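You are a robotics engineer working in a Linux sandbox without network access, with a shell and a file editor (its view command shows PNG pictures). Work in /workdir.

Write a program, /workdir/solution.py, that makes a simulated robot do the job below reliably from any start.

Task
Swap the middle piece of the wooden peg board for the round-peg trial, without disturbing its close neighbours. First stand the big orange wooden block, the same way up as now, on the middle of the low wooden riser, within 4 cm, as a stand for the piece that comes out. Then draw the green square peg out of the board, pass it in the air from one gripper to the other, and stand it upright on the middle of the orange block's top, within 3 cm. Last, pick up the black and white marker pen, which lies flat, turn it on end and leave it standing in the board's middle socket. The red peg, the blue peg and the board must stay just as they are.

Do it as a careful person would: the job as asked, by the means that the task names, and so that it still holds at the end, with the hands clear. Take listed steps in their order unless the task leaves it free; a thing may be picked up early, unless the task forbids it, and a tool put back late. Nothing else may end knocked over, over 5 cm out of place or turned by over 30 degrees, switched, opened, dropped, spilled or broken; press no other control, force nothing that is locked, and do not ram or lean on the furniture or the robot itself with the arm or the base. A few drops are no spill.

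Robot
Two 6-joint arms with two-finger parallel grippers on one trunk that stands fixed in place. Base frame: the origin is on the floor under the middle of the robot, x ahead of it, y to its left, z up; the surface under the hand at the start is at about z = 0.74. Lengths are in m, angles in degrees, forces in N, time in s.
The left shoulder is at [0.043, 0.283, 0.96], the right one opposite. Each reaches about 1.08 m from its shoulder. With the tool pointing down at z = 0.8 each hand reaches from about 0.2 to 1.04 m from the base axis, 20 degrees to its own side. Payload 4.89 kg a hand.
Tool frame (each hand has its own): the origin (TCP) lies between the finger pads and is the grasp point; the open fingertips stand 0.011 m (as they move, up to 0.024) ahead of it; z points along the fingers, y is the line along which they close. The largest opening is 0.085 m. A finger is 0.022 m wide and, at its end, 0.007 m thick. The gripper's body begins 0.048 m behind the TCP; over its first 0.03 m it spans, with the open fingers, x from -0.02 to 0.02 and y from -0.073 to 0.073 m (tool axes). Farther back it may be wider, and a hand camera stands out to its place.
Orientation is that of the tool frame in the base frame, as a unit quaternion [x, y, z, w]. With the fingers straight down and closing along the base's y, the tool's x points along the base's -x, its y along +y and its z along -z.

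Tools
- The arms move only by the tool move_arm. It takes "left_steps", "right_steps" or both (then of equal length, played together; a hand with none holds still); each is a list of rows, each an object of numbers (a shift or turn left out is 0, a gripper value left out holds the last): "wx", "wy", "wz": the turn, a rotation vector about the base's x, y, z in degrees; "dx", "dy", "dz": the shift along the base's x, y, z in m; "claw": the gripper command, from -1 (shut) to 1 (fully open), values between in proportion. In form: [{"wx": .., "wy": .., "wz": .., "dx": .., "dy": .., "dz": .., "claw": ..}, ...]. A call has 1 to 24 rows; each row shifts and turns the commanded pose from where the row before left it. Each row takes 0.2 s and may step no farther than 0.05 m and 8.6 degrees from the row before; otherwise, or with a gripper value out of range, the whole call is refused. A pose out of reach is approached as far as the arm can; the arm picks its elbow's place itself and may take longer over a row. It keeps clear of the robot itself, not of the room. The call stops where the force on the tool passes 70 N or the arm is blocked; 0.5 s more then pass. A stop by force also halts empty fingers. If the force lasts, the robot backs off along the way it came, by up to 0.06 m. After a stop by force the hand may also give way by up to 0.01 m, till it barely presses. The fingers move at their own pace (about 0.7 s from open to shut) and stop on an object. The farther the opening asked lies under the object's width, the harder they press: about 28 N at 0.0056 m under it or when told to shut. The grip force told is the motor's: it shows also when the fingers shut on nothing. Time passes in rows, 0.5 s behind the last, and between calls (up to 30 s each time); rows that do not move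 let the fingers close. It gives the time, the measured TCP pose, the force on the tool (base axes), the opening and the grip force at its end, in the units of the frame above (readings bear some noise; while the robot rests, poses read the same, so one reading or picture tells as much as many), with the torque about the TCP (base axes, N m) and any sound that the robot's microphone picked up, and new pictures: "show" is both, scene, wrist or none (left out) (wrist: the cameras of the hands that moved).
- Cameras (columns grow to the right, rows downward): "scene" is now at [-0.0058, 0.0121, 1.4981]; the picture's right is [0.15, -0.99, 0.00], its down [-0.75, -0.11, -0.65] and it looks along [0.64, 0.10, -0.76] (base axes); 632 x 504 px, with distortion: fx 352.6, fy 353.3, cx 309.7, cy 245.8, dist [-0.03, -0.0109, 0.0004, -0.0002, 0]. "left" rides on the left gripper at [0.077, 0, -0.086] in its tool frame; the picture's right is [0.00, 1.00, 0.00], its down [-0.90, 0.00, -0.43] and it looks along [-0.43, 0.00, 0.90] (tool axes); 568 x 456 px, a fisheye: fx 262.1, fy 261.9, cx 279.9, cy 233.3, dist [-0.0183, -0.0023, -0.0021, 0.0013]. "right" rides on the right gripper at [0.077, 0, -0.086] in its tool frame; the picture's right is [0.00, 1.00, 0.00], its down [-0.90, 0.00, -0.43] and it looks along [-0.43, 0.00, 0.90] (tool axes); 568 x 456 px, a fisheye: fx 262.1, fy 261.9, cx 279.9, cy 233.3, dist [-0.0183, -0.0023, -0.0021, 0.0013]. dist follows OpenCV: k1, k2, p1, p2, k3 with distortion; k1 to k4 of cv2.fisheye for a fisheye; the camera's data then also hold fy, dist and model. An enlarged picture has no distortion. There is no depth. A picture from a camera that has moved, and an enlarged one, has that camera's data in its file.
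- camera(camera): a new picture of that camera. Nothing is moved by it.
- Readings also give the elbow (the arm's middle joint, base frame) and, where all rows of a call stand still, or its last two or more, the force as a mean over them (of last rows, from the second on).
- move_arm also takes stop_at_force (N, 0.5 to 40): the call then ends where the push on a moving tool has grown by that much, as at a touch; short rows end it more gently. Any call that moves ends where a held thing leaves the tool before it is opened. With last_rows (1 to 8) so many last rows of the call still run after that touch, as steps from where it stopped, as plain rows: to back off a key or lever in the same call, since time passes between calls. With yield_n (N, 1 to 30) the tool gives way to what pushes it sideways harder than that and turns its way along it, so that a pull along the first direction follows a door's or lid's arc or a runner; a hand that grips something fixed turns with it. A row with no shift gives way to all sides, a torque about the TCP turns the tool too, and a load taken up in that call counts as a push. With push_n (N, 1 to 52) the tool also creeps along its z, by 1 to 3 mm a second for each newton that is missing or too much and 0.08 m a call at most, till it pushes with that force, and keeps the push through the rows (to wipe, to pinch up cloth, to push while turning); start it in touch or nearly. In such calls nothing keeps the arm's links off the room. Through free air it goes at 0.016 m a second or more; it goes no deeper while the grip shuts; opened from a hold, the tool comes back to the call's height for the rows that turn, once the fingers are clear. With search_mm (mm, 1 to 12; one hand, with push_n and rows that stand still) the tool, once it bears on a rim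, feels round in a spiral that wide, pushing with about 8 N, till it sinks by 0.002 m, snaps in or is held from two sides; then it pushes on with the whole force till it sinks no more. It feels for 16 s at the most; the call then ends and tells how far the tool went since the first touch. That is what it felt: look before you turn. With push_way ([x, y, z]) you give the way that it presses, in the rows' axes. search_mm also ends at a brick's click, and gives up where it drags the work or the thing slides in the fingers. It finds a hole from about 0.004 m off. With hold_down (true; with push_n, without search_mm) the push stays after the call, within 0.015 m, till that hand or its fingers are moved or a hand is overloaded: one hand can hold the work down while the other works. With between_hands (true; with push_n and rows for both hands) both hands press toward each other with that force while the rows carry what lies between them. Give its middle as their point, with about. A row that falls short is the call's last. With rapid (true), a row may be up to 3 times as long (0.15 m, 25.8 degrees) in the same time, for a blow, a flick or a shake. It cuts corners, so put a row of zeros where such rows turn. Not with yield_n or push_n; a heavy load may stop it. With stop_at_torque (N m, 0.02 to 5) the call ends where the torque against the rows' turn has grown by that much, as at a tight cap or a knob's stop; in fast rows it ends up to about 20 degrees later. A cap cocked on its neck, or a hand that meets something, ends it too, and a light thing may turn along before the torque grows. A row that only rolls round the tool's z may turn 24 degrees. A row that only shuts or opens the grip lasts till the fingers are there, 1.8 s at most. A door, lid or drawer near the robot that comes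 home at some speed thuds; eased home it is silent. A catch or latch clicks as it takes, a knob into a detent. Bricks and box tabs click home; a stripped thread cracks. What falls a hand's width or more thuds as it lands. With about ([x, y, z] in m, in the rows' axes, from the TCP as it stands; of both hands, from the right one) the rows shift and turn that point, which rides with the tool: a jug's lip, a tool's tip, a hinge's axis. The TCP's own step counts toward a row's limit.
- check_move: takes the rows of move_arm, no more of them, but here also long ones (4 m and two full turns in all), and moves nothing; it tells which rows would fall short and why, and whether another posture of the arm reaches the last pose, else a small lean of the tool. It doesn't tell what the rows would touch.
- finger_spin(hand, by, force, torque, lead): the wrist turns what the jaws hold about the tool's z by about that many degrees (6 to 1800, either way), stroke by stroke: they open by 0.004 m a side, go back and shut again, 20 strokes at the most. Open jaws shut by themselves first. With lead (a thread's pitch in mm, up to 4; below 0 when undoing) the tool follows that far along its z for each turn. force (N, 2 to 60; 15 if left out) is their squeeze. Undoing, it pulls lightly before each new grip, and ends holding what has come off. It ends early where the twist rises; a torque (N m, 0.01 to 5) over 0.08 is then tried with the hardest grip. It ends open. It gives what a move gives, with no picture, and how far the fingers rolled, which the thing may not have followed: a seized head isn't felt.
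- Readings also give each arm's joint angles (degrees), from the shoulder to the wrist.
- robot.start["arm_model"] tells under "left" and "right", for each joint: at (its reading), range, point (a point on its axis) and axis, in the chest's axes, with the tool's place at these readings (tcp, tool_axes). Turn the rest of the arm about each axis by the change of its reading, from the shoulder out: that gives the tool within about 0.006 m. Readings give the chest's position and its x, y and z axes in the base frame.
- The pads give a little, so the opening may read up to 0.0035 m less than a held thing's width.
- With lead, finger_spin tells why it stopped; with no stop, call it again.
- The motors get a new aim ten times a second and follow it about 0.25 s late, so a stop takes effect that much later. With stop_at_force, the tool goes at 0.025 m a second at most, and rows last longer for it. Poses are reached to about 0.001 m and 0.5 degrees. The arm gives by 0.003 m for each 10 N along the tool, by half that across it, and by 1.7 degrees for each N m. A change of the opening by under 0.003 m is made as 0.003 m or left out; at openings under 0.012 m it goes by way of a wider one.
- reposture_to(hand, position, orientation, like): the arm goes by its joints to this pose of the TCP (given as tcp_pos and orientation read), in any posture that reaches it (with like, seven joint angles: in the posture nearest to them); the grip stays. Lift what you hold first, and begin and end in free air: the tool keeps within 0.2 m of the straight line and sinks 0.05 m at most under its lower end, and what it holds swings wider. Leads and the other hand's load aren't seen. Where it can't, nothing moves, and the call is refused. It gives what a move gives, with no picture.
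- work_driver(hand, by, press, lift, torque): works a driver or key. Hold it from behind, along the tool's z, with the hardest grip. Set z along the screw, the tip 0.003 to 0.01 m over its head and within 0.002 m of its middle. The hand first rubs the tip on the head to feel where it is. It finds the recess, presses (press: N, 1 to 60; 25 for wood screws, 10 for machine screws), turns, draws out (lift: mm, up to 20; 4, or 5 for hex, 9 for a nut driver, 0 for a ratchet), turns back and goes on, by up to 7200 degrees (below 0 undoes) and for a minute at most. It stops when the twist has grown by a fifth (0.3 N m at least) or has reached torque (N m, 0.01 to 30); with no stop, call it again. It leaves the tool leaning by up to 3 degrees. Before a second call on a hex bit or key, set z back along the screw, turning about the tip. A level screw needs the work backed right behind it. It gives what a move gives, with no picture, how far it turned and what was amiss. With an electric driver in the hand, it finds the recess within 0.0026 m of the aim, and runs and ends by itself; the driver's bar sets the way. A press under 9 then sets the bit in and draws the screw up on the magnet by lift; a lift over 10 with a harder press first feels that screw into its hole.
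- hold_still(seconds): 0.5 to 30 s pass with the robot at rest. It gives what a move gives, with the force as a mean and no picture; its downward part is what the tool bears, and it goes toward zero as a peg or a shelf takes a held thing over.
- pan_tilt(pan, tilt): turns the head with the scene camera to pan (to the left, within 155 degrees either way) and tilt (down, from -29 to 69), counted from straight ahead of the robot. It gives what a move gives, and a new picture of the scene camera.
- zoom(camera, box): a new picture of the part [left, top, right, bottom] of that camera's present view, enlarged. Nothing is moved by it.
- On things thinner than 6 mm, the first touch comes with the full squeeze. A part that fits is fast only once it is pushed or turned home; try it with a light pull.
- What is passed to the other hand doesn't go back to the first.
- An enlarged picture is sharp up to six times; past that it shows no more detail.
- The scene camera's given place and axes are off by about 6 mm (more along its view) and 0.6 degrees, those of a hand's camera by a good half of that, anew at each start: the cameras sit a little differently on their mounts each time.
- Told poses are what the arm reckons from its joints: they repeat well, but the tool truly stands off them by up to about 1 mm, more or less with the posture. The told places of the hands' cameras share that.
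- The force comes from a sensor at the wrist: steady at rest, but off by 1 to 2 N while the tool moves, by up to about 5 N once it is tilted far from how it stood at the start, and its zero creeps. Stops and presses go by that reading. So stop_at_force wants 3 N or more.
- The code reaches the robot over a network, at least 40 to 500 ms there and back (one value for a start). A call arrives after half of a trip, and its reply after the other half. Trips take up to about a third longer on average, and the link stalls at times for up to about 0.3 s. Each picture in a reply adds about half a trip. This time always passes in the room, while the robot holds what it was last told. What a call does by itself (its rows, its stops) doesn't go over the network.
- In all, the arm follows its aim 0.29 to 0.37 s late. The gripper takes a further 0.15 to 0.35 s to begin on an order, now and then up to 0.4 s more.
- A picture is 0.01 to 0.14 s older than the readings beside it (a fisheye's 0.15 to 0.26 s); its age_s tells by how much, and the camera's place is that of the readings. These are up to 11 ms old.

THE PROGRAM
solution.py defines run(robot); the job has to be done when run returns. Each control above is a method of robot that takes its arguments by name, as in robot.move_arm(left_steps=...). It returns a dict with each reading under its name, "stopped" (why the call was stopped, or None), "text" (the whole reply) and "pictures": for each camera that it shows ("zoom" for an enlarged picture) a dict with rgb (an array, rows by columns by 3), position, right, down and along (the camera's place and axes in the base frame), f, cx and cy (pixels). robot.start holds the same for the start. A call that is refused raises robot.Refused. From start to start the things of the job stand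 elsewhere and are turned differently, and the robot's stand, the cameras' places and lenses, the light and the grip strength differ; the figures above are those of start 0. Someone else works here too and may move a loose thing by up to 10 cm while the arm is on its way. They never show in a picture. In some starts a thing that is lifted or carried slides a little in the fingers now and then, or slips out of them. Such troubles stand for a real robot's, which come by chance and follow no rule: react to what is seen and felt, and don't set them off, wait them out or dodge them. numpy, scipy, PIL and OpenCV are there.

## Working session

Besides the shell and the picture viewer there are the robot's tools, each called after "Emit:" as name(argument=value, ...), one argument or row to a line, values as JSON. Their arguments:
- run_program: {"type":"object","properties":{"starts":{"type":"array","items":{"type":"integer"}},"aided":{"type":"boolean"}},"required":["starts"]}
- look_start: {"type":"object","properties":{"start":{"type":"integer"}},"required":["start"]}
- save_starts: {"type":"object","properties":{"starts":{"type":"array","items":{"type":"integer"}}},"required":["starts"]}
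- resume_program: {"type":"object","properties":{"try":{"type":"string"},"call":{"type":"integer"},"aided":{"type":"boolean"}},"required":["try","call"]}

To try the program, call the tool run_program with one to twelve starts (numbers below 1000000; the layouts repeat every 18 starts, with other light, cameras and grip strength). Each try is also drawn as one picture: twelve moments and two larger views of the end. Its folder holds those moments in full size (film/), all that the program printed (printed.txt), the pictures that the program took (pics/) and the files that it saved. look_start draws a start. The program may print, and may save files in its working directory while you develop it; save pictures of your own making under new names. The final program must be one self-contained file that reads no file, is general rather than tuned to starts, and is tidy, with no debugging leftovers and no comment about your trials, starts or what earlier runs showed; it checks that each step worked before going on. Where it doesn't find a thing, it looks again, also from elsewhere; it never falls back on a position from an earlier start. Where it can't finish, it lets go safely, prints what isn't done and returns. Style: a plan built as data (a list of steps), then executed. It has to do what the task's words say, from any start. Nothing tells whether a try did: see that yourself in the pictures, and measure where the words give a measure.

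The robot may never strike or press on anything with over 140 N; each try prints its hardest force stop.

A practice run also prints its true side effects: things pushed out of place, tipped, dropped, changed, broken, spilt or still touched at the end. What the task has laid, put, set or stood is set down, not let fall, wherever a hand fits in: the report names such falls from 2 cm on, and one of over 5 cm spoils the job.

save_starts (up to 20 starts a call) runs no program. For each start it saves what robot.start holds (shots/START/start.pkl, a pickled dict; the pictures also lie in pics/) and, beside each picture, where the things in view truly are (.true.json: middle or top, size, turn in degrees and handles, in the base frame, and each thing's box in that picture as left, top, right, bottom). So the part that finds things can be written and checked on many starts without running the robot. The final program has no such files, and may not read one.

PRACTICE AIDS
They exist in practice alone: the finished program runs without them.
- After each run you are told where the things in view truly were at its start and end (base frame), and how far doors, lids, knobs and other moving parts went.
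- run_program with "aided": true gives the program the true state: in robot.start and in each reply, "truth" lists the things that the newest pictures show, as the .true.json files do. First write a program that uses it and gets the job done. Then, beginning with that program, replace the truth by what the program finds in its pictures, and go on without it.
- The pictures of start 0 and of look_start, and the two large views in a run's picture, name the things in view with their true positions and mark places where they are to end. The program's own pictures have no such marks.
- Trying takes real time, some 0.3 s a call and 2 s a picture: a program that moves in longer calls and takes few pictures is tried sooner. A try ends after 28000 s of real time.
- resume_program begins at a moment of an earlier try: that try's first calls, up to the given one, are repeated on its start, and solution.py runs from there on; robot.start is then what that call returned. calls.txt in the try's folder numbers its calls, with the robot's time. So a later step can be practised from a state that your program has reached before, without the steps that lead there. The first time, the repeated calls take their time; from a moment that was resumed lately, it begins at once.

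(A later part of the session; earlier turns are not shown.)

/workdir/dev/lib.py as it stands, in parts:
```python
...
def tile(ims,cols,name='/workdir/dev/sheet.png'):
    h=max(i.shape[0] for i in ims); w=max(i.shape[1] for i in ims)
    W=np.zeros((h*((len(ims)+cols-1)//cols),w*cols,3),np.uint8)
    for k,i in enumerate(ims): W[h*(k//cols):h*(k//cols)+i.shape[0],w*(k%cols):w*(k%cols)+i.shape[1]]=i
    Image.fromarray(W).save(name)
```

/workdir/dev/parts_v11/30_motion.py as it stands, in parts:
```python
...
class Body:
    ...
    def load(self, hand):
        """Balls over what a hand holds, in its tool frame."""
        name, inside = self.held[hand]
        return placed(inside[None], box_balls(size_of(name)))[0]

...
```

```bash
cd /workdir; for d in runs/037*; do echo == $d; grep -v '^\s*$' $d/printed.txt | grep -v -E "spot (board|riser|pen)|still_there|check_grip|fence" | cut -c1-170 | head -60; done
```

```text
== runs/037_start475
  21.8 spot block True err [ 2.9 -3.9 -2.3] true tilt 0 m 1.00/0.87
  88.9 spot block True err [ 0.6  1.4 -0.4] true tilt 0 m 1.00/0.89/0.87
  88.9 tell_top z [ 0. -0.  1.] err [ 0.6  1.4 -0.4] true tilt 0 m 0.88
fakes [1]
 100.5 spot block True err [ 0.8  1.5 -0.8] true tilt 0 m 0.43/0.37/0.85
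       streaks 0.96
 100.5 tell_top z [ 0. -0.  1.] err [ 0.7  1.5 -0.8] true tilt 0 m 0.86
FAKED
 100.5 choose_grip block right [  0.446   0.205   0.856 -76.948   0.     -0.   ] False None | lean 180 hd 113
 112.6 spot block True err [-0.3 -0.   0.6] true tilt 0 m 0.46/0.36/1.00
 124.2   stopped: pick stopped in row 3 (right hand): the force on the tool changed by as much as was asked; the 
   touch [0.4453 0.2035 0.8567] [0.0, -0.2, 0.6]
 130.7   TRUE MOVE block [0.439 0.232 0.786] -> [0.447 0.197 0.767] tilt 90 pick
 133.4 tipped right
pick up the orange block: the block had toppled and has been tipped over
 143.1 spot block True err [ 0.3  1.6 -0. ] true tilt 90 m 0.98/0.33/0.34
       streaks 0.01
 143.1 tell_top z [-0.23  0.97  0.  ] err [ 0.3  1.6 -0. ] true tilt 90 m 0.95
 143.1 choose_grip block right [  0.458   0.151   0.818 -76.966   0.     -0.   ] False None | lean 90 hd 103
 154.3 spot block True err [-0.6  0.3  0.5] true tilt 90 m 1.00/0.24/1.00
 164.8   stopped: pick stopped in row 12 (right hand): the force on the tool changed by as much as was asked; the
   touch [0.4572 0.1506 0.8185] [0.2, -0.2, 0.8]
 172.8 tipped right
pick up the orange block: the block had toppled and has been tipped over
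 182.6 spot block True err [ 14.3 -61.5  19.1] true tilt 90 m 0.49/0.57/0.25
       streaks 0.93
 182.6 tell_top z [0. 0. 1.] err [ 13.5 -61.8  20. ] true tilt 90 m 0.99
 182.6 choose_grip block left [   0.461    0.135    0.829 -167.748    0.009  -43.873] False None | lean 0 hd 16
 198.3 spot block True err [ 13.3 -62.6  18.9] true tilt 90 m 0.49/0.28/0.88
 208.3   TRUE MOVE block [0.447 0.197 0.767] -> [0.461 0.134 0.786] tilt 180 pick
 209.3 grasp left block True 0.0547
 212.5 choose_place block [  0.997   0.041   0.904 139.706  -0.093 -42.404]
 294.8   stopped: put stopped in row 11 (left hand): the force on the tool changed by as much as was asked; the 
The job is done.
..........
== runs/037_start476
  24.4 spot block True err [ 1.9  5.6 -2.7] true tilt 0 m 1.00/0.86
  95.5 spot block True err [ 1.6  0.7 -0.2] true tilt 0 m 1.00/0.91/0.85
  95.5 tell_top z [ 0. -0.  1.] err [ 1.6  0.7 -0.2] true tilt 0 m 0.85
fakes [1]
 108.2 spot block True err [0.8 0.2 1. ] true tilt 0 m 0.36/0.30/0.89
       streaks 0.99
 108.2 tell_top z [ 0. -0.  1.] err [1.1 0.5 0.1] true tilt 0 m 0.85
FAKED
 108.2 choose_grip block right [  0.447   0.265   0.857 -76.895   0.     -0.   ] False None | lean 180 hd 145
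 122.2 spot block True err [0.2 0.3 0.3] true tilt 0 m 0.49/0.43/1.00
 133.9   stopped: pick stopped in row 13 (right hand): the force on the tool changed by as much as was asked; the
   touch [0.4463 0.265  0.8568] [-0.5, 0.0, 0.3]
 140.7   TRUE MOVE block [0.439 0.293 0.786] -> [0.447 0.257 0.767] tilt 90 pick
 143.5 tipped right
pick up the orange block: the block had toppled and has been tipped over
 154.2 spot block True err [1.5 0.9 0. ] true tilt 90 m 0.96/0.35/0.37
       streaks 0.30
 154.2 tell_top z [-0.19  0.98  0.  ] err [1.5 0.9 0. ] true tilt 90 m 0.86
 154.2 choose_grip block left [  0.458   0.21    0.819 -78.828   0.     -0.   ] False None | lean 90 hd 101
 166.8 spot block True err [ 0.5 -0.4 -0.1] true tilt 90 m 1.00/0.22/1.00
 178.4   stopped: pick stopped in row 11 (left hand): the force on the tool changed by as much as was asked; the 
   touch [0.4569 0.2092 0.8192] [0.2, 0.1, 0.2]
 186.7 tipped left
pick up the orange block: the block had toppled and has been tipped over
 196.5 spot block True err [ 14.  -64.3  19.3] true tilt 90 m 0.35/0.40/0.18
       streaks 0.98
 196.5 tell_top z [0. 0. 1.] err [ 13.9 -64.4  18.8] true tilt 90 m 0.84
 196.5 choose_grip block left [   0.461    0.193    0.828 -168.163   -0.026  -43.842] False None | lean 0 hd 2
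 214.1 spot block True err [ 12.9 -65.7  19. ] true tilt 90 m 0.45/0.22/0.81
 225.1   TRUE MOVE block [0.447 0.257 0.767] -> [0.459 0.192 0.786] tilt 180 pick
 226.2 grasp left block True 0.0551
 229.7 choose_place block [  0.997   0.101   0.903 129.838   0.645 -41.941]
 317.4   stopped: put stopped in row 12 (left hand): the force on the tool changed by as much as was asked; the 
The job is done.
..........
== runs/037_start477
  24.4 spot block True err [ 1.1  1.6 -7.5] true tilt 0 m 0.96/0.94
  97.3 spot block True err [ 0.3 -1.5  0. ] true tilt 0 m 0.98/0.90/0.88
  97.3 tell_top z [-0. -0.  1.] err [ 0.3 -1.5  0. ] true tilt 0 m 0.95
fakes [2]
 108.7 spot block True err [ 0.4 -1.6  0.2] true tilt 0 m 0.57/0.37/0.91
       streaks 0.95
 108.7 tell_top z [-0.  0.  1.] err [ 0.2 -1.8 -0.5] true tilt 0 m 0.96
FAKED
 108.7 choose_grip block left [  0.436  -0.156   0.856 167.854   0.     -0.   ] False None | lean 180 hd -8
 124.9 spot block True err [-1.2 -1.9 -0.1] true tilt 0 m 0.42/0.38/0.95
 135.6   stopped: pick stopped in row 11 (left hand): the force on the tool changed by as much as was asked; the 
   touch [ 0.435  -0.1559  0.8565] [-0.1, -0.6, 0.0]
 142.3   TRUE MOVE block [ 0.465 -0.16   0.786] -> [ 0.423 -0.151  0.767] tilt 90 pick
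 145.0 tipped left
pick up the orange block: the block had toppled and has been tipped over
 158.8 spot block True err [ 0.7 -1.9 -0.7] true tilt 90 m 1.00/0.50/1.00
       streaks 0.90
 158.8 tell_top z [-0.98  0.21  0.  ] err [ 0.6 -1.9 -1. ] true tilt 90 m 1.00
FAKED
 158.8 choose_grip block left [  0.376  -0.143   0.817 168.13    0.     -0.   ] False None | lean 90 hd -12
 174.2 spot block True err [-0.9 -1.8  0. ] true tilt 90 m 0.87/0.25/0.88
 185.1   stopped: pick stopped in row 11 (left hand): the force on the tool changed by as much as was asked; the 
   touch [ 0.3746 -0.1431  0.8186] [0.5, -0.2, 0.3]
 190.4   TRUE MOVE block [ 0.423 -0.151  0.767] -> [ 0.358 -0.137  0.786] tilt 180 pick
 193.2 tipped left
pick up the orange block: the block had toppled and has been tipped over
 207.1 spot block True err [-0.  -1.6 -0.2] true tilt 180 m 0.59/0.45/0.33
       streaks 0.91
 207.1 tell_top z [-0.01  0.    1.  ] err [-0.1 -1.8 -0.7] true tilt 180 m 1.00
 207.1 choose_grip block right [   0.358   -0.139    0.806 -101.893    0.309   -0.008] False None | lean 0 hd 170
 220.4 spot block True err [-0.4 -2.3  0.3] true tilt 180 m 0.45/0.22/1.00
 231.5 grasp right block True 0.0549
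 234.8 choose_place block [ 0.875 -0.291  0.88  59.999  0.044  0.497]
 296.7   stopped: put stopped in row 9 (right hand): the force on the tool changed by as much as was asked; the 
The job is done.
..........
```

```bash
cd /workdir && cat > dev/t_tex4.py <<'E'
import sys
exec(open('/workdir/dev/t_tex.py').read().split("if __name__")[0])
ims=[]
for run in ('037_start475','037_start476','037_start477'):
    L=load(run); es=[e for k,e in enumerate(L) if e['cam']=='zoom' and e['tag'] in('pick','survey') and L[k-1]['tag'].endswith('find') and L[k-1]['cam']=='zoom' and e['clock']>80]
    print(run,[round(e['clock']) for e in es])
    es=[es[0],es[-2],es[-1]]
    ims+=[cv2.imdecode(e['pic']['rgb'],1) for e in es]
tile(ims,3)
E
python3 dev/t_tex4.py
```

```text
037_start475 [89, 100, 143, 183]
037_start476 [96, 108, 154, 196]
037_start477 [97, 109, 159, 207]
```

View /workdir/dev/sheet.png

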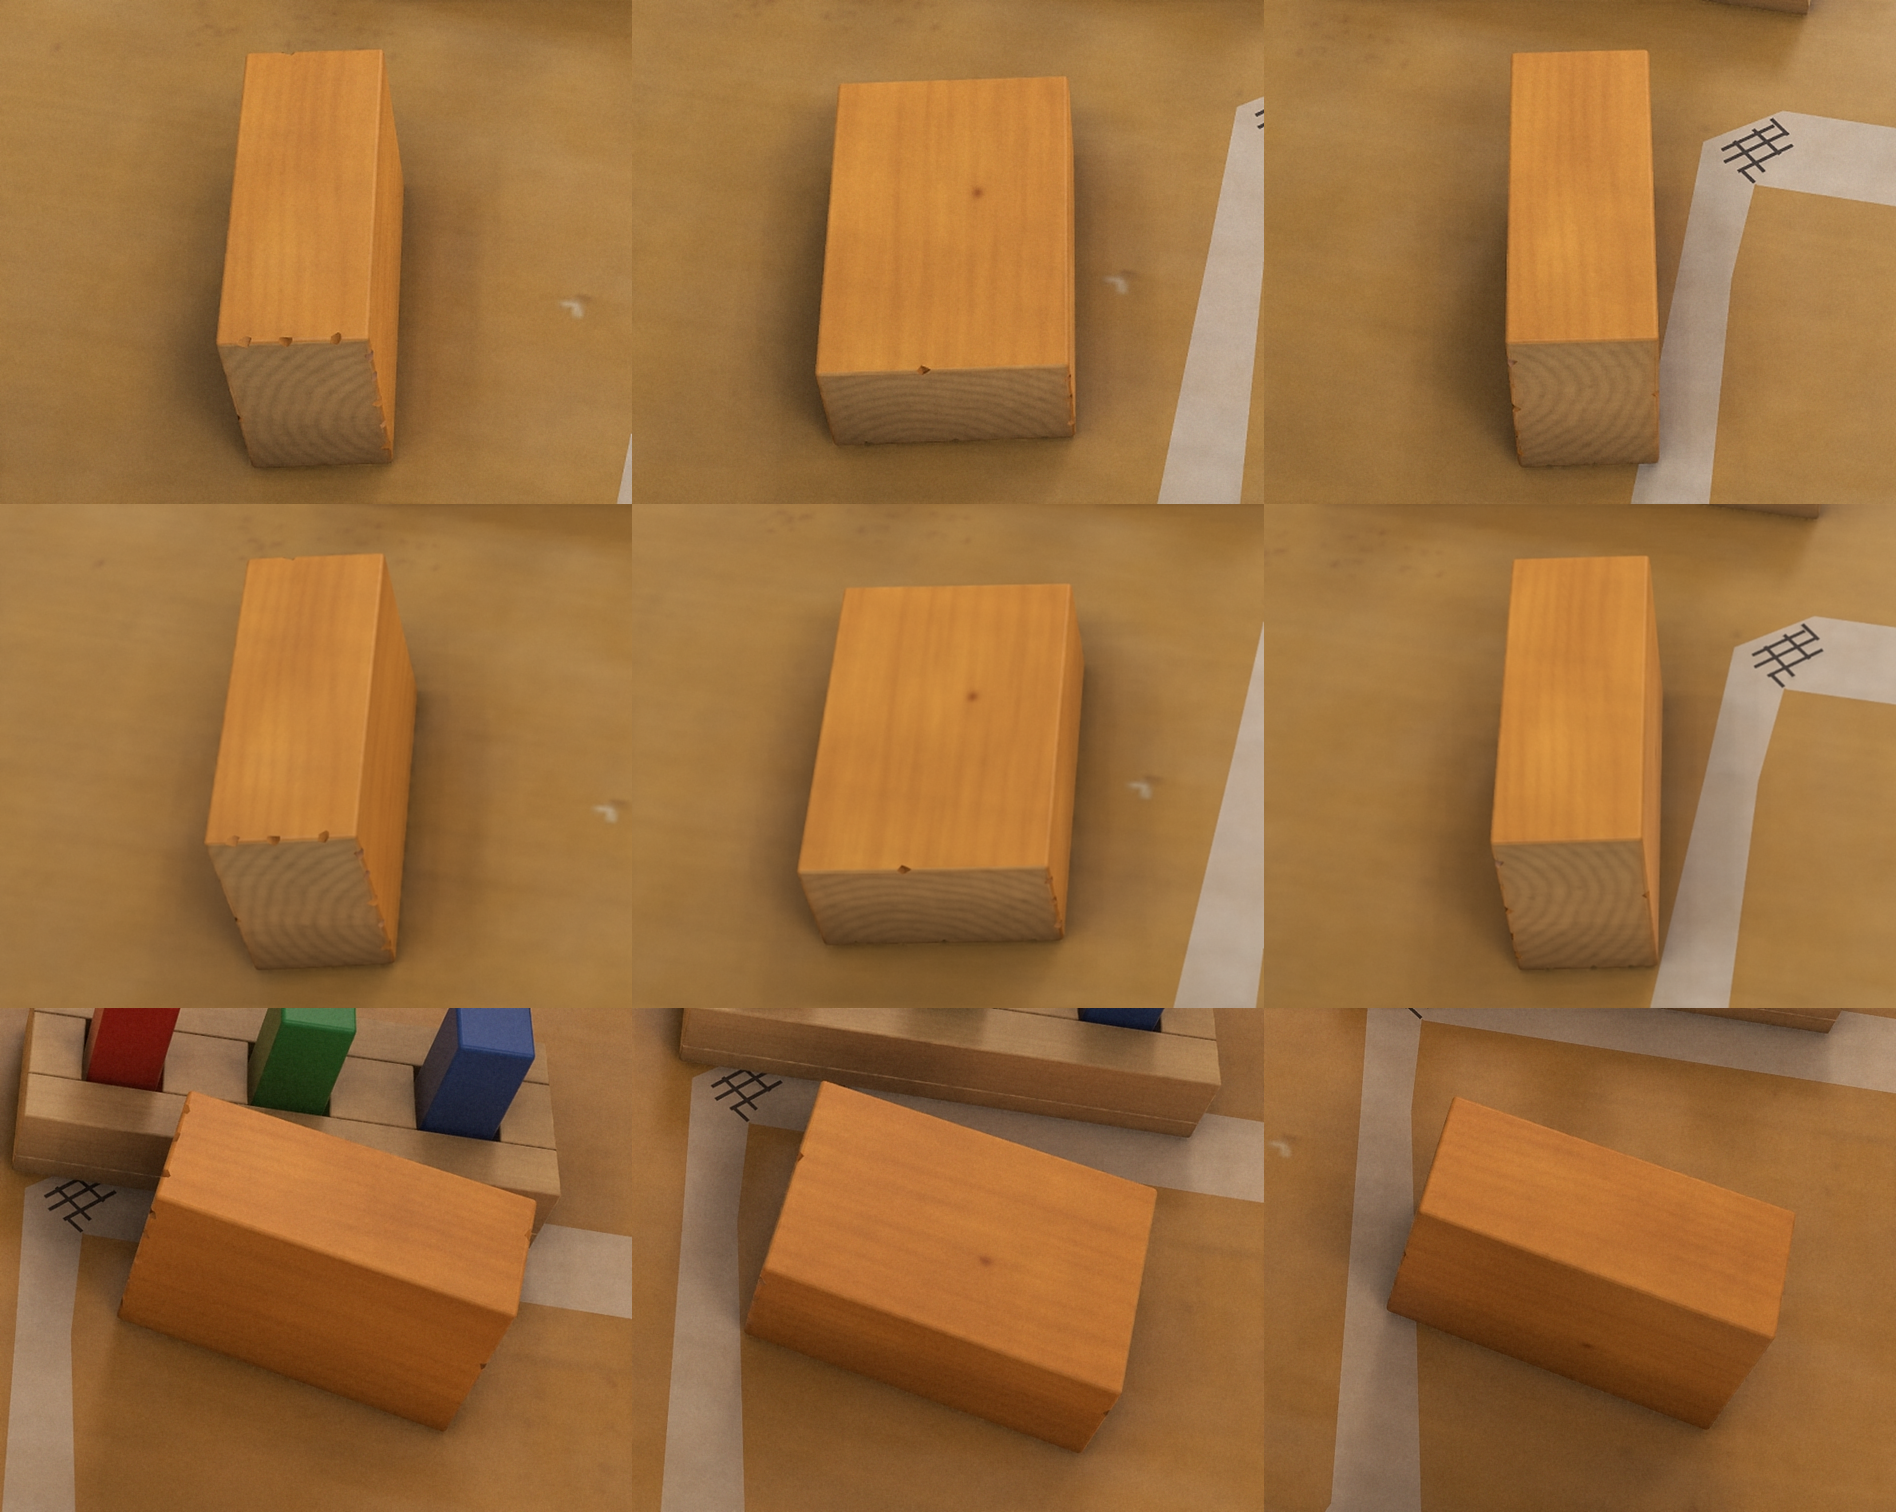

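```bash
cd /workdir && ls && wc -l parts/*.py && cat parts/10_geometry.py
```

```text
build.sh
dev
parts
pics
runs
shots
solution.py
start0
  371 parts/10_geometry.py
  471 parts/20_vision.py
  199 parts/30_motion.py
  229 parts/35_seeing.py
  329 parts/40_grasps.py
  337 parts/50_steps.py
 1936 total
"""Peg-board swap: block onto the riser, green peg hand to hand onto the block, pen into the socket."""
from collections import Counter
from dataclasses import dataclass, field
from itertools import islice, product

import cv2
import numpy as np
from scipy.spatial.transform import Rotation

# ---------------------------------------------------------------- the things (sizes in m)

TABLE_Z = 0.74
SIZE = {
    "block": np.array([0.135, 0.055, 0.093]),
    "riser": np.array([0.487, 0.238, 0.073]),
    "board": np.array([0.220, 0.080, 0.042]),   # x runs from the red peg to the blue one
    "peg": np.array([0.030, 0.030, 0.085]),     # the green one; "red" and "blue" are of the same size
    "pen": np.array([0.018, 0.018, 0.135]),     # z runs from the butt to the cap
}
PEG_PITCH = 0.07
SOCKET_DEPTH = 0.03
HANDS = ("left", "right")
OTHER = {"left": "right", "right": "left"}
UP = np.array([0.0, 0.0, 1.0])


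def size_of(name):
    return SIZE.get(name, SIZE["peg"])


class Trouble(Exception):
    """A step did not work out; thing names what has to be handled anew, if not the step's own thing."""

    def __init__(self, message, thing=None):
        super().__init__(message)
        self.thing = thing


# ---------------------------------------------------------------- poses as 4 x 4 matrices

def make_pose(rotation=None, position=(0, 0, 0)):
    pose = np.eye(4)
    if rotation is not None:
        pose[:3, :3] = rotation
    pose[:3, 3] = position
    return pose


def shift(x=0.0, y=0.0, z=0.0):
    return make_pose(position=(x, y, z))


def turn(axis, degrees):
    return make_pose(Rotation.from_euler(axis, degrees, degrees=True).as_matrix())


def twist(six):
    """Pose from three shifts and a rotation vector."""
    return make_pose(Rotation.from_rotvec(six[3:]).as_matrix(), six[:3])


def inverse(pose):
    return np.linalg.inv(pose)


def apply(pose, points):
    return points @ np.swapaxes(pose[..., :3, :3], -1, -2) + pose[..., None, :3, 3]


def unit(vector):
    return vector / np.maximum(np.linalg.norm(vector, axis=-1, keepdims=True), 1e-12)


def ramp(values, low, high):
    return np.clip((values - low) / (high - low), 0, 1)


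def gap(a, b):
    """Distance (m) and angle (degrees) between two poses."""
    angle = Rotation.from_matrix(a[:3, :3].T @ b[:3, :3]).magnitude()
    return np.linalg.norm(a[:3, 3] - b[:3, 3]), np.degrees(angle)


def heading(vector):
    return np.degrees(np.arctan2(vector[1], vector[0]))


def lean(pose):
    """Angle of a pose's z axis from the vertical, in degrees."""
    return np.degrees(np.arccos(np.clip(pose[2, 2], -1, 1)))


def upright(pose, height):
    """The pose set level, with its middle at the given height."""
    return shift(pose[0, 3], pose[1, 3], height) @ turn("z", heading(pose[:3, 0]))


def turned_up(pose, direction):
    """The pose turned as little as may be to make a direction point up."""
    return make_pose(Rotation.align_vectors([UP], [direction])[0].as_matrix() @ pose[:3, :3], pose[:3, 3])


def levelled(pose):
    """The pose with the steepest of its axes set vertical."""
    axis = np.argmax(np.abs(pose[2, :3]))
    return turned_up(pose, pose[:3, axis] * np.sign(pose[2, axis]))


def laid_flat(rod, tool):
    """The pose of a round rod, turned to lie level below the tool that holds it."""
    return turned_up(rod, rod[:3, 2] * (rod[:3, 2] @ tool[:3, 2]) - tool[:3, 2])


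def half_height(pose, size):
    return np.abs(pose[2, :3]) @ size / 2


def beside(points, pose, size):
    """How far points lie outside the outline of a box, seen from above."""
    flat = points[..., :3].copy()
    flat[..., 2] = pose[2, 3]
    return np.linalg.norm(np.maximum(np.abs(apply(inverse(pose), flat)) - size / 2, 0), axis=-1)


def grid(step, low, high):
    """Points over a rectangle, at height zero."""
    xs, ys = np.arange(low[0], high[0], step), np.arange(low[1], high[1], step)
    return np.stack(np.meshgrid(xs, ys, 0), -1).reshape(-1, 3)


TOOL_DOWN = np.diag([-1.0, 1.0, -1.0])


def tool_poses(coords):
    """Tool poses from rows of x, y, z, heading, roll, tilt.

    With a tilt above zero the fingers lean toward the heading and the camera is underneath."""
    coords = np.atleast_2d(coords)
    poses = np.tile(np.eye(4), (len(coords), 1, 1))
    angles = coords[:, 3:] * [1, 1, -1]
    poses[:, :3, :3] = Rotation.from_euler("ZXY", angles, degrees=True).as_matrix() @ TOOL_DOWN
    poses[:, :3, 3] = coords[:, :3]
    return poses


def tool_pose(position, toward=0.0, tilt=0.0):
    return tool_poses([*position, toward, 0.0, tilt])[0]


def tool_coords(pose):
    angles = Rotation.from_matrix(pose[:3, :3] @ TOOL_DOWN).as_euler("ZXY", degrees=True)
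    return np.r_[pose[:3, 3], angles * [1, 1, -1]]


def line(*coords):
    """Closely spaced tool poses along straight legs through the given tool coordinates."""
    rows = [coords[0]]
    for a, b in zip(coords, coords[1:]):
        count = max(np.linalg.norm(b[:3] - a[:3]) / 0.012, np.abs(b[3:] - a[3:]).max() / 4, 1)
        rows.extend(np.linspace(a, b, int(np.ceil(count)) + 1)[1:])
    return tool_poses(np.array(rows))


def straight(start, end):
    """The short straight path between two tool poses."""
    a, b = tool_coords(start), tool_coords(end)
    b[3:] = a[3:] + (b[3:] - a[3:] + 180) % 360 - 180
    return line(a, b)


# ---------------------------------------------------------------- arms

def fingertip(opening):
    """How far the fingertips stand ahead of the TCP; they swing on links 57 mm long."""
    return np.sqrt(0.057 ** 2 - (opening / 2 - 0.005) ** 2) - 0.033


def hand_balls(opening):
    """Balls (x, y, z, radius) in the tool frame that cover the gripper and its camera."""
    tip, half = fingertip(opening), opening / 2
    balls = [(0.083, 0, -0.099, 0.024), (0.055, 0, -0.12, 0.012), (0, 0, -0.112, 0.04), (0, 0, -0.145, 0.04)]
    for side in (-1, 1):
        balls += [(x, side * (half + 0.004), tip - back, 0.004)
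                  for x in (-0.007, 0.007) for back in (0.004, 0.018, 0.032)]
        balls += [(0, side * (half + 0.016), tip - 0.05, 0.015), (0, side * (0.03 + 0.55 * half), -0.068, 0.02),
                  (0, side * 0.02, -0.08, 0.022), (0, side * (0.055 + 0.17 * half), -0.062 - 0.5 * half, 0.012)]
        balls += [(-0.043, side * 0.01, z, 0.012) for z in (-0.093, -0.111)]
    return np.array(balls)


def box_balls(size, pitch=0.04):
    """Balls (x, y, z, radius) that line the edges and faces of a box."""
    radius = min(size.min() / 2, 0.012)
    axes = [np.linspace(-s / 2 + radius, s / 2 - radius, int(np.ceil((s - 2 * radius) / pitch)) + 1) for s in size]
    return np.array([(*point, radius) for point in product(*axes)])


class Arm:
    """Closed-form kinematics and a ball model of one six-joint arm, elbow up."""

    def __init__(self, hand, start):
        model = start["arm_model"][hand]
        points = np.array(model["point"]) + start["chest position"]
        across = np.array(model["axis"][1])

        def in_plane(a, b):
            return np.linalg.norm(np.cross(points[a] - points[b], across))

        self.side = 1.0 if hand == "left" else -1.0
        self.base = points[0]
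        self.upper, self.fore = in_plane(3, 0), in_plane(4, 3)
        self.wrist = abs((points[6] - points[5]) @ model["axis"][5])
        self.offset = abs((points[5] - points[0]) @ across)
        self.tool = abs((np.array(model["tcp"]) - model["point"][5]) @ model["axis"][6])
        self.limits = np.array(model["range"])[[0, 1, 3, 4, 5, 6]]

    def solve(self, poses):
        """Joint angles, and the places of the joints, for an array of tool poses; stretched if out of reach."""
        def dot(a, b):
            return (a * b).sum(-1)

        along = poses[:, :3, 2]
        centre = poses[:, :3, 3] - self.tool * along
        arm = centre - self.base
        skew = np.arcsin((self.offset / np.hypot(arm[:, 0], arm[:, 1])).clip(0, 1))
        q1 = np.arctan2(-self.side * arm[:, 1], arm[:, 0]) - skew
        ahead = np.stack([np.cos(q1), -self.side * np.sin(q1), 0 * q1], 1)
        inward = np.stack([-np.sin(q1), -self.side * np.cos(q1), 0 * q1], 1)
        q5 = np.arccos(dot(along, inward).clip(-1, 1))
        pitch = np.arctan2(-dot(along, ahead), -along[:, 2])
        link = np.cos(pitch)[:, None] * ahead - np.sin(pitch)[:, None] * UP
        wrist = centre - self.wrist * link
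        x, z = dot(wrist - self.base, ahead), wrist[:, 2] - self.base[2]
        q3 = np.arccos(((x * x + z * z - self.upper ** 2 - self.fore ** 2) / (2 * self.upper * self.fore)).clip(-1, 1))
        q2 = np.arctan2(x, z) - np.arctan2(self.fore * np.sin(q3), self.upper + self.fore * np.cos(q3))
        q4 = (q2 + q3 - pitch + 1.33) % (2 * np.pi) - 1.33
        tool_x = poses[:, :3, 0]
        q6 = -self.side * np.arctan2(dot(np.cross(-link, tool_x), along), dot(-link, tool_x))
        elbow = self.base + self.upper * (np.sin(q2)[:, None] * ahead + np.cos(q2)[:, None] * UP)
        places = dict(inward=inward, elbow=elbow, wrist=wrist, link=link, centre=centre, along=along)
        return np.degrees(np.stack([q1, q2, q3, q4, q5, q6], 1)), places

    def slack(self, poses):
        """Degrees left to the nearest joint limit, stretched elbow or straight wrist; below 0 if none."""
        angles = self.solve(poses)[0]
        room = np.minimum(angles - self.limits[:, 0], self.limits[:, 1] - angles).min(1)
        return np.minimum.reduce([room, angles[:, 2] - 10, angles[:, 4] - 12, 165 - angles[:, 4]])

    def link_balls(self, poses):
        """Balls over the shoulder with the upper arm, over the forearm, and over the wrist."""
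        def rod(a, b, radius, count):
            share = np.linspace(0, 1, count)[None, :, None]
            points = a[:, None] * (1 - share) + b[:, None] * share
            return np.concatenate([points, np.full((*points.shape[:2], 1), radius)], 2)

        places = self.solve(poses)[1]
        inward, elbow, wrist, centre = (places[k] for k in ("inward", "elbow", "wrist", "centre"))
        base = np.broadcast_to(self.base, elbow.shape)
        fore_end = wrist - (self.offset - 0.007) * inward
        upper = np.concatenate([rod(base - 0.14 * UP, base + 0.01 * UP, 0.068, 3),
                                rod(base + 0.14 * inward, elbow + 0.14 * inward, 0.066, 7)], 1)
        fore = np.concatenate([rod(elbow, elbow + 0.05 * inward, 0.062, 2), rod(elbow, fore_end, 0.046, 8)], 1)
        wrists = np.concatenate([rod(fore_end + 0.06 * inward, wrist - 0.02 * places["link"], 0.048, 2),
                                 rod(centre - 0.02 * places["along"], centre + 0.06 * places["along"], 0.046, 3)], 1)
        return upper, fore, wrists


def placed(poses, balls):
    """Balls of the tool frame at each of the tool poses."""
    points = apply(poses, balls[:, :3])
    return np.concatenate([points, np.broadcast_to(balls[:, 3:], (*points.shape[:2], 1))], 2)


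def ball_gap(a, b):
    """Smallest gap between two sets of balls, for each pose."""
    apart = np.linalg.norm(a[:, :, None, :3] - b[:, None, :, :3], axis=3)
    return (apart - a[:, :, None, 3] - b[:, None, :, 3]).min((1, 2))


def box_gap(balls, pose, size):
    outside = np.maximum(np.abs(apply(inverse(pose), balls[..., :3])) - size / 2, 0)
    return (np.linalg.norm(outside, axis=-1) - balls[..., 3]).min(1)


HEAD_POST = np.array([[(-0.05, 0, z, 0.07) for z in np.arange(0.8, 1.6, 0.08)]])
BASE_PLATE = (shift(0.02, 0, 0.76), np.array([0.31, 1.16, 0.08]))
LINK_MARGIN = 0.02


@dataclass
class Space:
    """What one arm has to keep clear of, and what it carries."""
    arm: Arm
    opening: float
    boxes: list                     # (pose, size) of the things that stand about
    walls: list                     # the same for what cannot be passed over
    other_arm: np.ndarray           # balls
    load: np.ndarray = None         # balls of the held thing in the tool frame
    hazards: list = ()              # (weight, pose, size) of what a falling load should not hit

    def tool_balls(self):
        balls = hand_balls(self.opening)
        return balls if self.load is None else np.vstack([balls, self.load])

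    def clearance(self, poses):
        """The least gap (m) between the arm and anything else, at each tool pose."""
        upper, fore, wrists = self.arm.link_balls(poses)
        tool = placed(poses, self.tool_balls())
        links = np.concatenate([fore, wrists], 1) + [0, 0, 0, LINK_MARGIN]
        moving = np.concatenate([tool, links], 1)
        gaps = [(links[..., 2] - links[..., 3]).min(1) - TABLE_Z - 0.02,
                ball_gap(np.concatenate([tool, wrists], 1), upper) - 0.01, ball_gap(tool, fore),
                ball_gap(np.concatenate([moving, upper], 1), HEAD_POST)]
        gaps += [box_gap(moving, pose, size) for pose, size in [*self.boxes, BASE_PLATE]]
        whole = np.concatenate([moving, upper], 1)
        gaps += [box_gap(whole, pose, size) for pose, size in self.walls]
        gaps.append(ball_gap(whole, self.other_arm) - 0.01)
        return np.min(gaps, 0)

    def free(self, path, margin):
        """Whether the arm can follow a path smoothly, with that much clearance."""
        jump = np.abs(np.diff(self.arm.solve(path)[0], axis=0)).max(initial=0)
        return jump <= 25 and self.arm.slack(path).min() >= 0 and self.clearance(path).min() >= margin

    def lifted(self, path, margin):
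        """The path raised just as far as the tool needs to pass over the table and what is on it."""
        balls = placed(path, self.tool_balls())
        ground = np.full(balls.shape[:2], TABLE_Z)
        for pose, size in self.boxes:
            over = beside(balls, pose, size) < balls[..., 3] + margin
            ground = np.where(over, np.maximum(ground, pose[2, 3] + half_height(pose, size)), ground)
        need = (ground + margin + balls[..., 3] - balls[..., 2]).max(1).clip(0)
        steps = np.abs(np.subtract.outer(np.arange(len(path)), np.arange(len(path))))
        raised = path.copy()
        raised[:, 2, 3] += (need[None] - 0.012 * np.maximum(steps - 1, 0)).max(1)
        return np.concatenate([straight(path[0], raised[0]), raised, straight(raised[-1], path[-1])])

    def risk(self, stations):
        """How long a detour (m) is worth making to keep the load from passing over or near the hazards."""
        if self.load is None:
            return 0.0
        balls = placed(line(*stations), self.load)
        return sum(weight * (ramp((balls[..., 3] - beside(balls, pose, size)).max(1), -0.11, 0) ** 3).sum()
                   for weight, pose, size in self.hazards)

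    def hides(self, pose, eye, points):
        """Whether the arm, or the body of its gripper, is in the line of sight from an eye to the points."""
        gripper = placed(pose[None], hand_balls(self.opening))
        balls = np.concatenate([*self.arm.link_balls(pose[None]), gripper], 1)[0]
        balls = balls[balls[:, 3] > 0.01]
        sight = np.linspace(points, np.broadcast_to(eye, points.shape), 60).reshape(-1, 1, 3)
        return (np.linalg.norm(sight - balls[:, :3], axis=2) < balls[:, 3] + 0.01).any()

    def routes(self, start, goal, margin):
        """Free paths between two tool poses, straight or by way of one more, the shortest and safest first."""
        a, b = tool_coords(start), tool_coords(goal)
        ends = np.array([start, goal])
        change = np.diff(self.arm.solve(ends)[0], axis=0)[0]
        b[3] += 360 * np.round((a[3] + self.arm.side * (change[5] - change[0]) - b[3]) / 360)
        ways = [(np.linalg.norm(b[:3] - a[:3]) - 0.01, (a, b))]
        for spot, rise, share in product(grid(0.08, (0.34, -0.45), (0.85, 0.7)), (0, 0.15), (0.5, 0, 1)):
            via = a + share * (b - a)
            via[:3] = spot + (min(a[2], b[2]) + rise) * UP
            legs = np.linalg.norm(via[:3] - a[:3]) + np.linalg.norm(b[:3] - via[:3])
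            ways.append((legs + 4 * rise + 0.3 * abs(share - 0.5), (a, via, b)))
        clearance = min(self.clearance(ends).min() - 0.002, 0.012)
        for _, stations in sorted(ways, key=lambda way: way[0] + self.risk(way[1]))[:400]:
            path = self.lifted(line(*stations), margin)
            eased = 1 + np.argmax(self.arm.slack(path[1:9]) >= 0)   # the arm may have to leave a tight posture first
            if self.free(path[eased:], clearance):
                yield path
```

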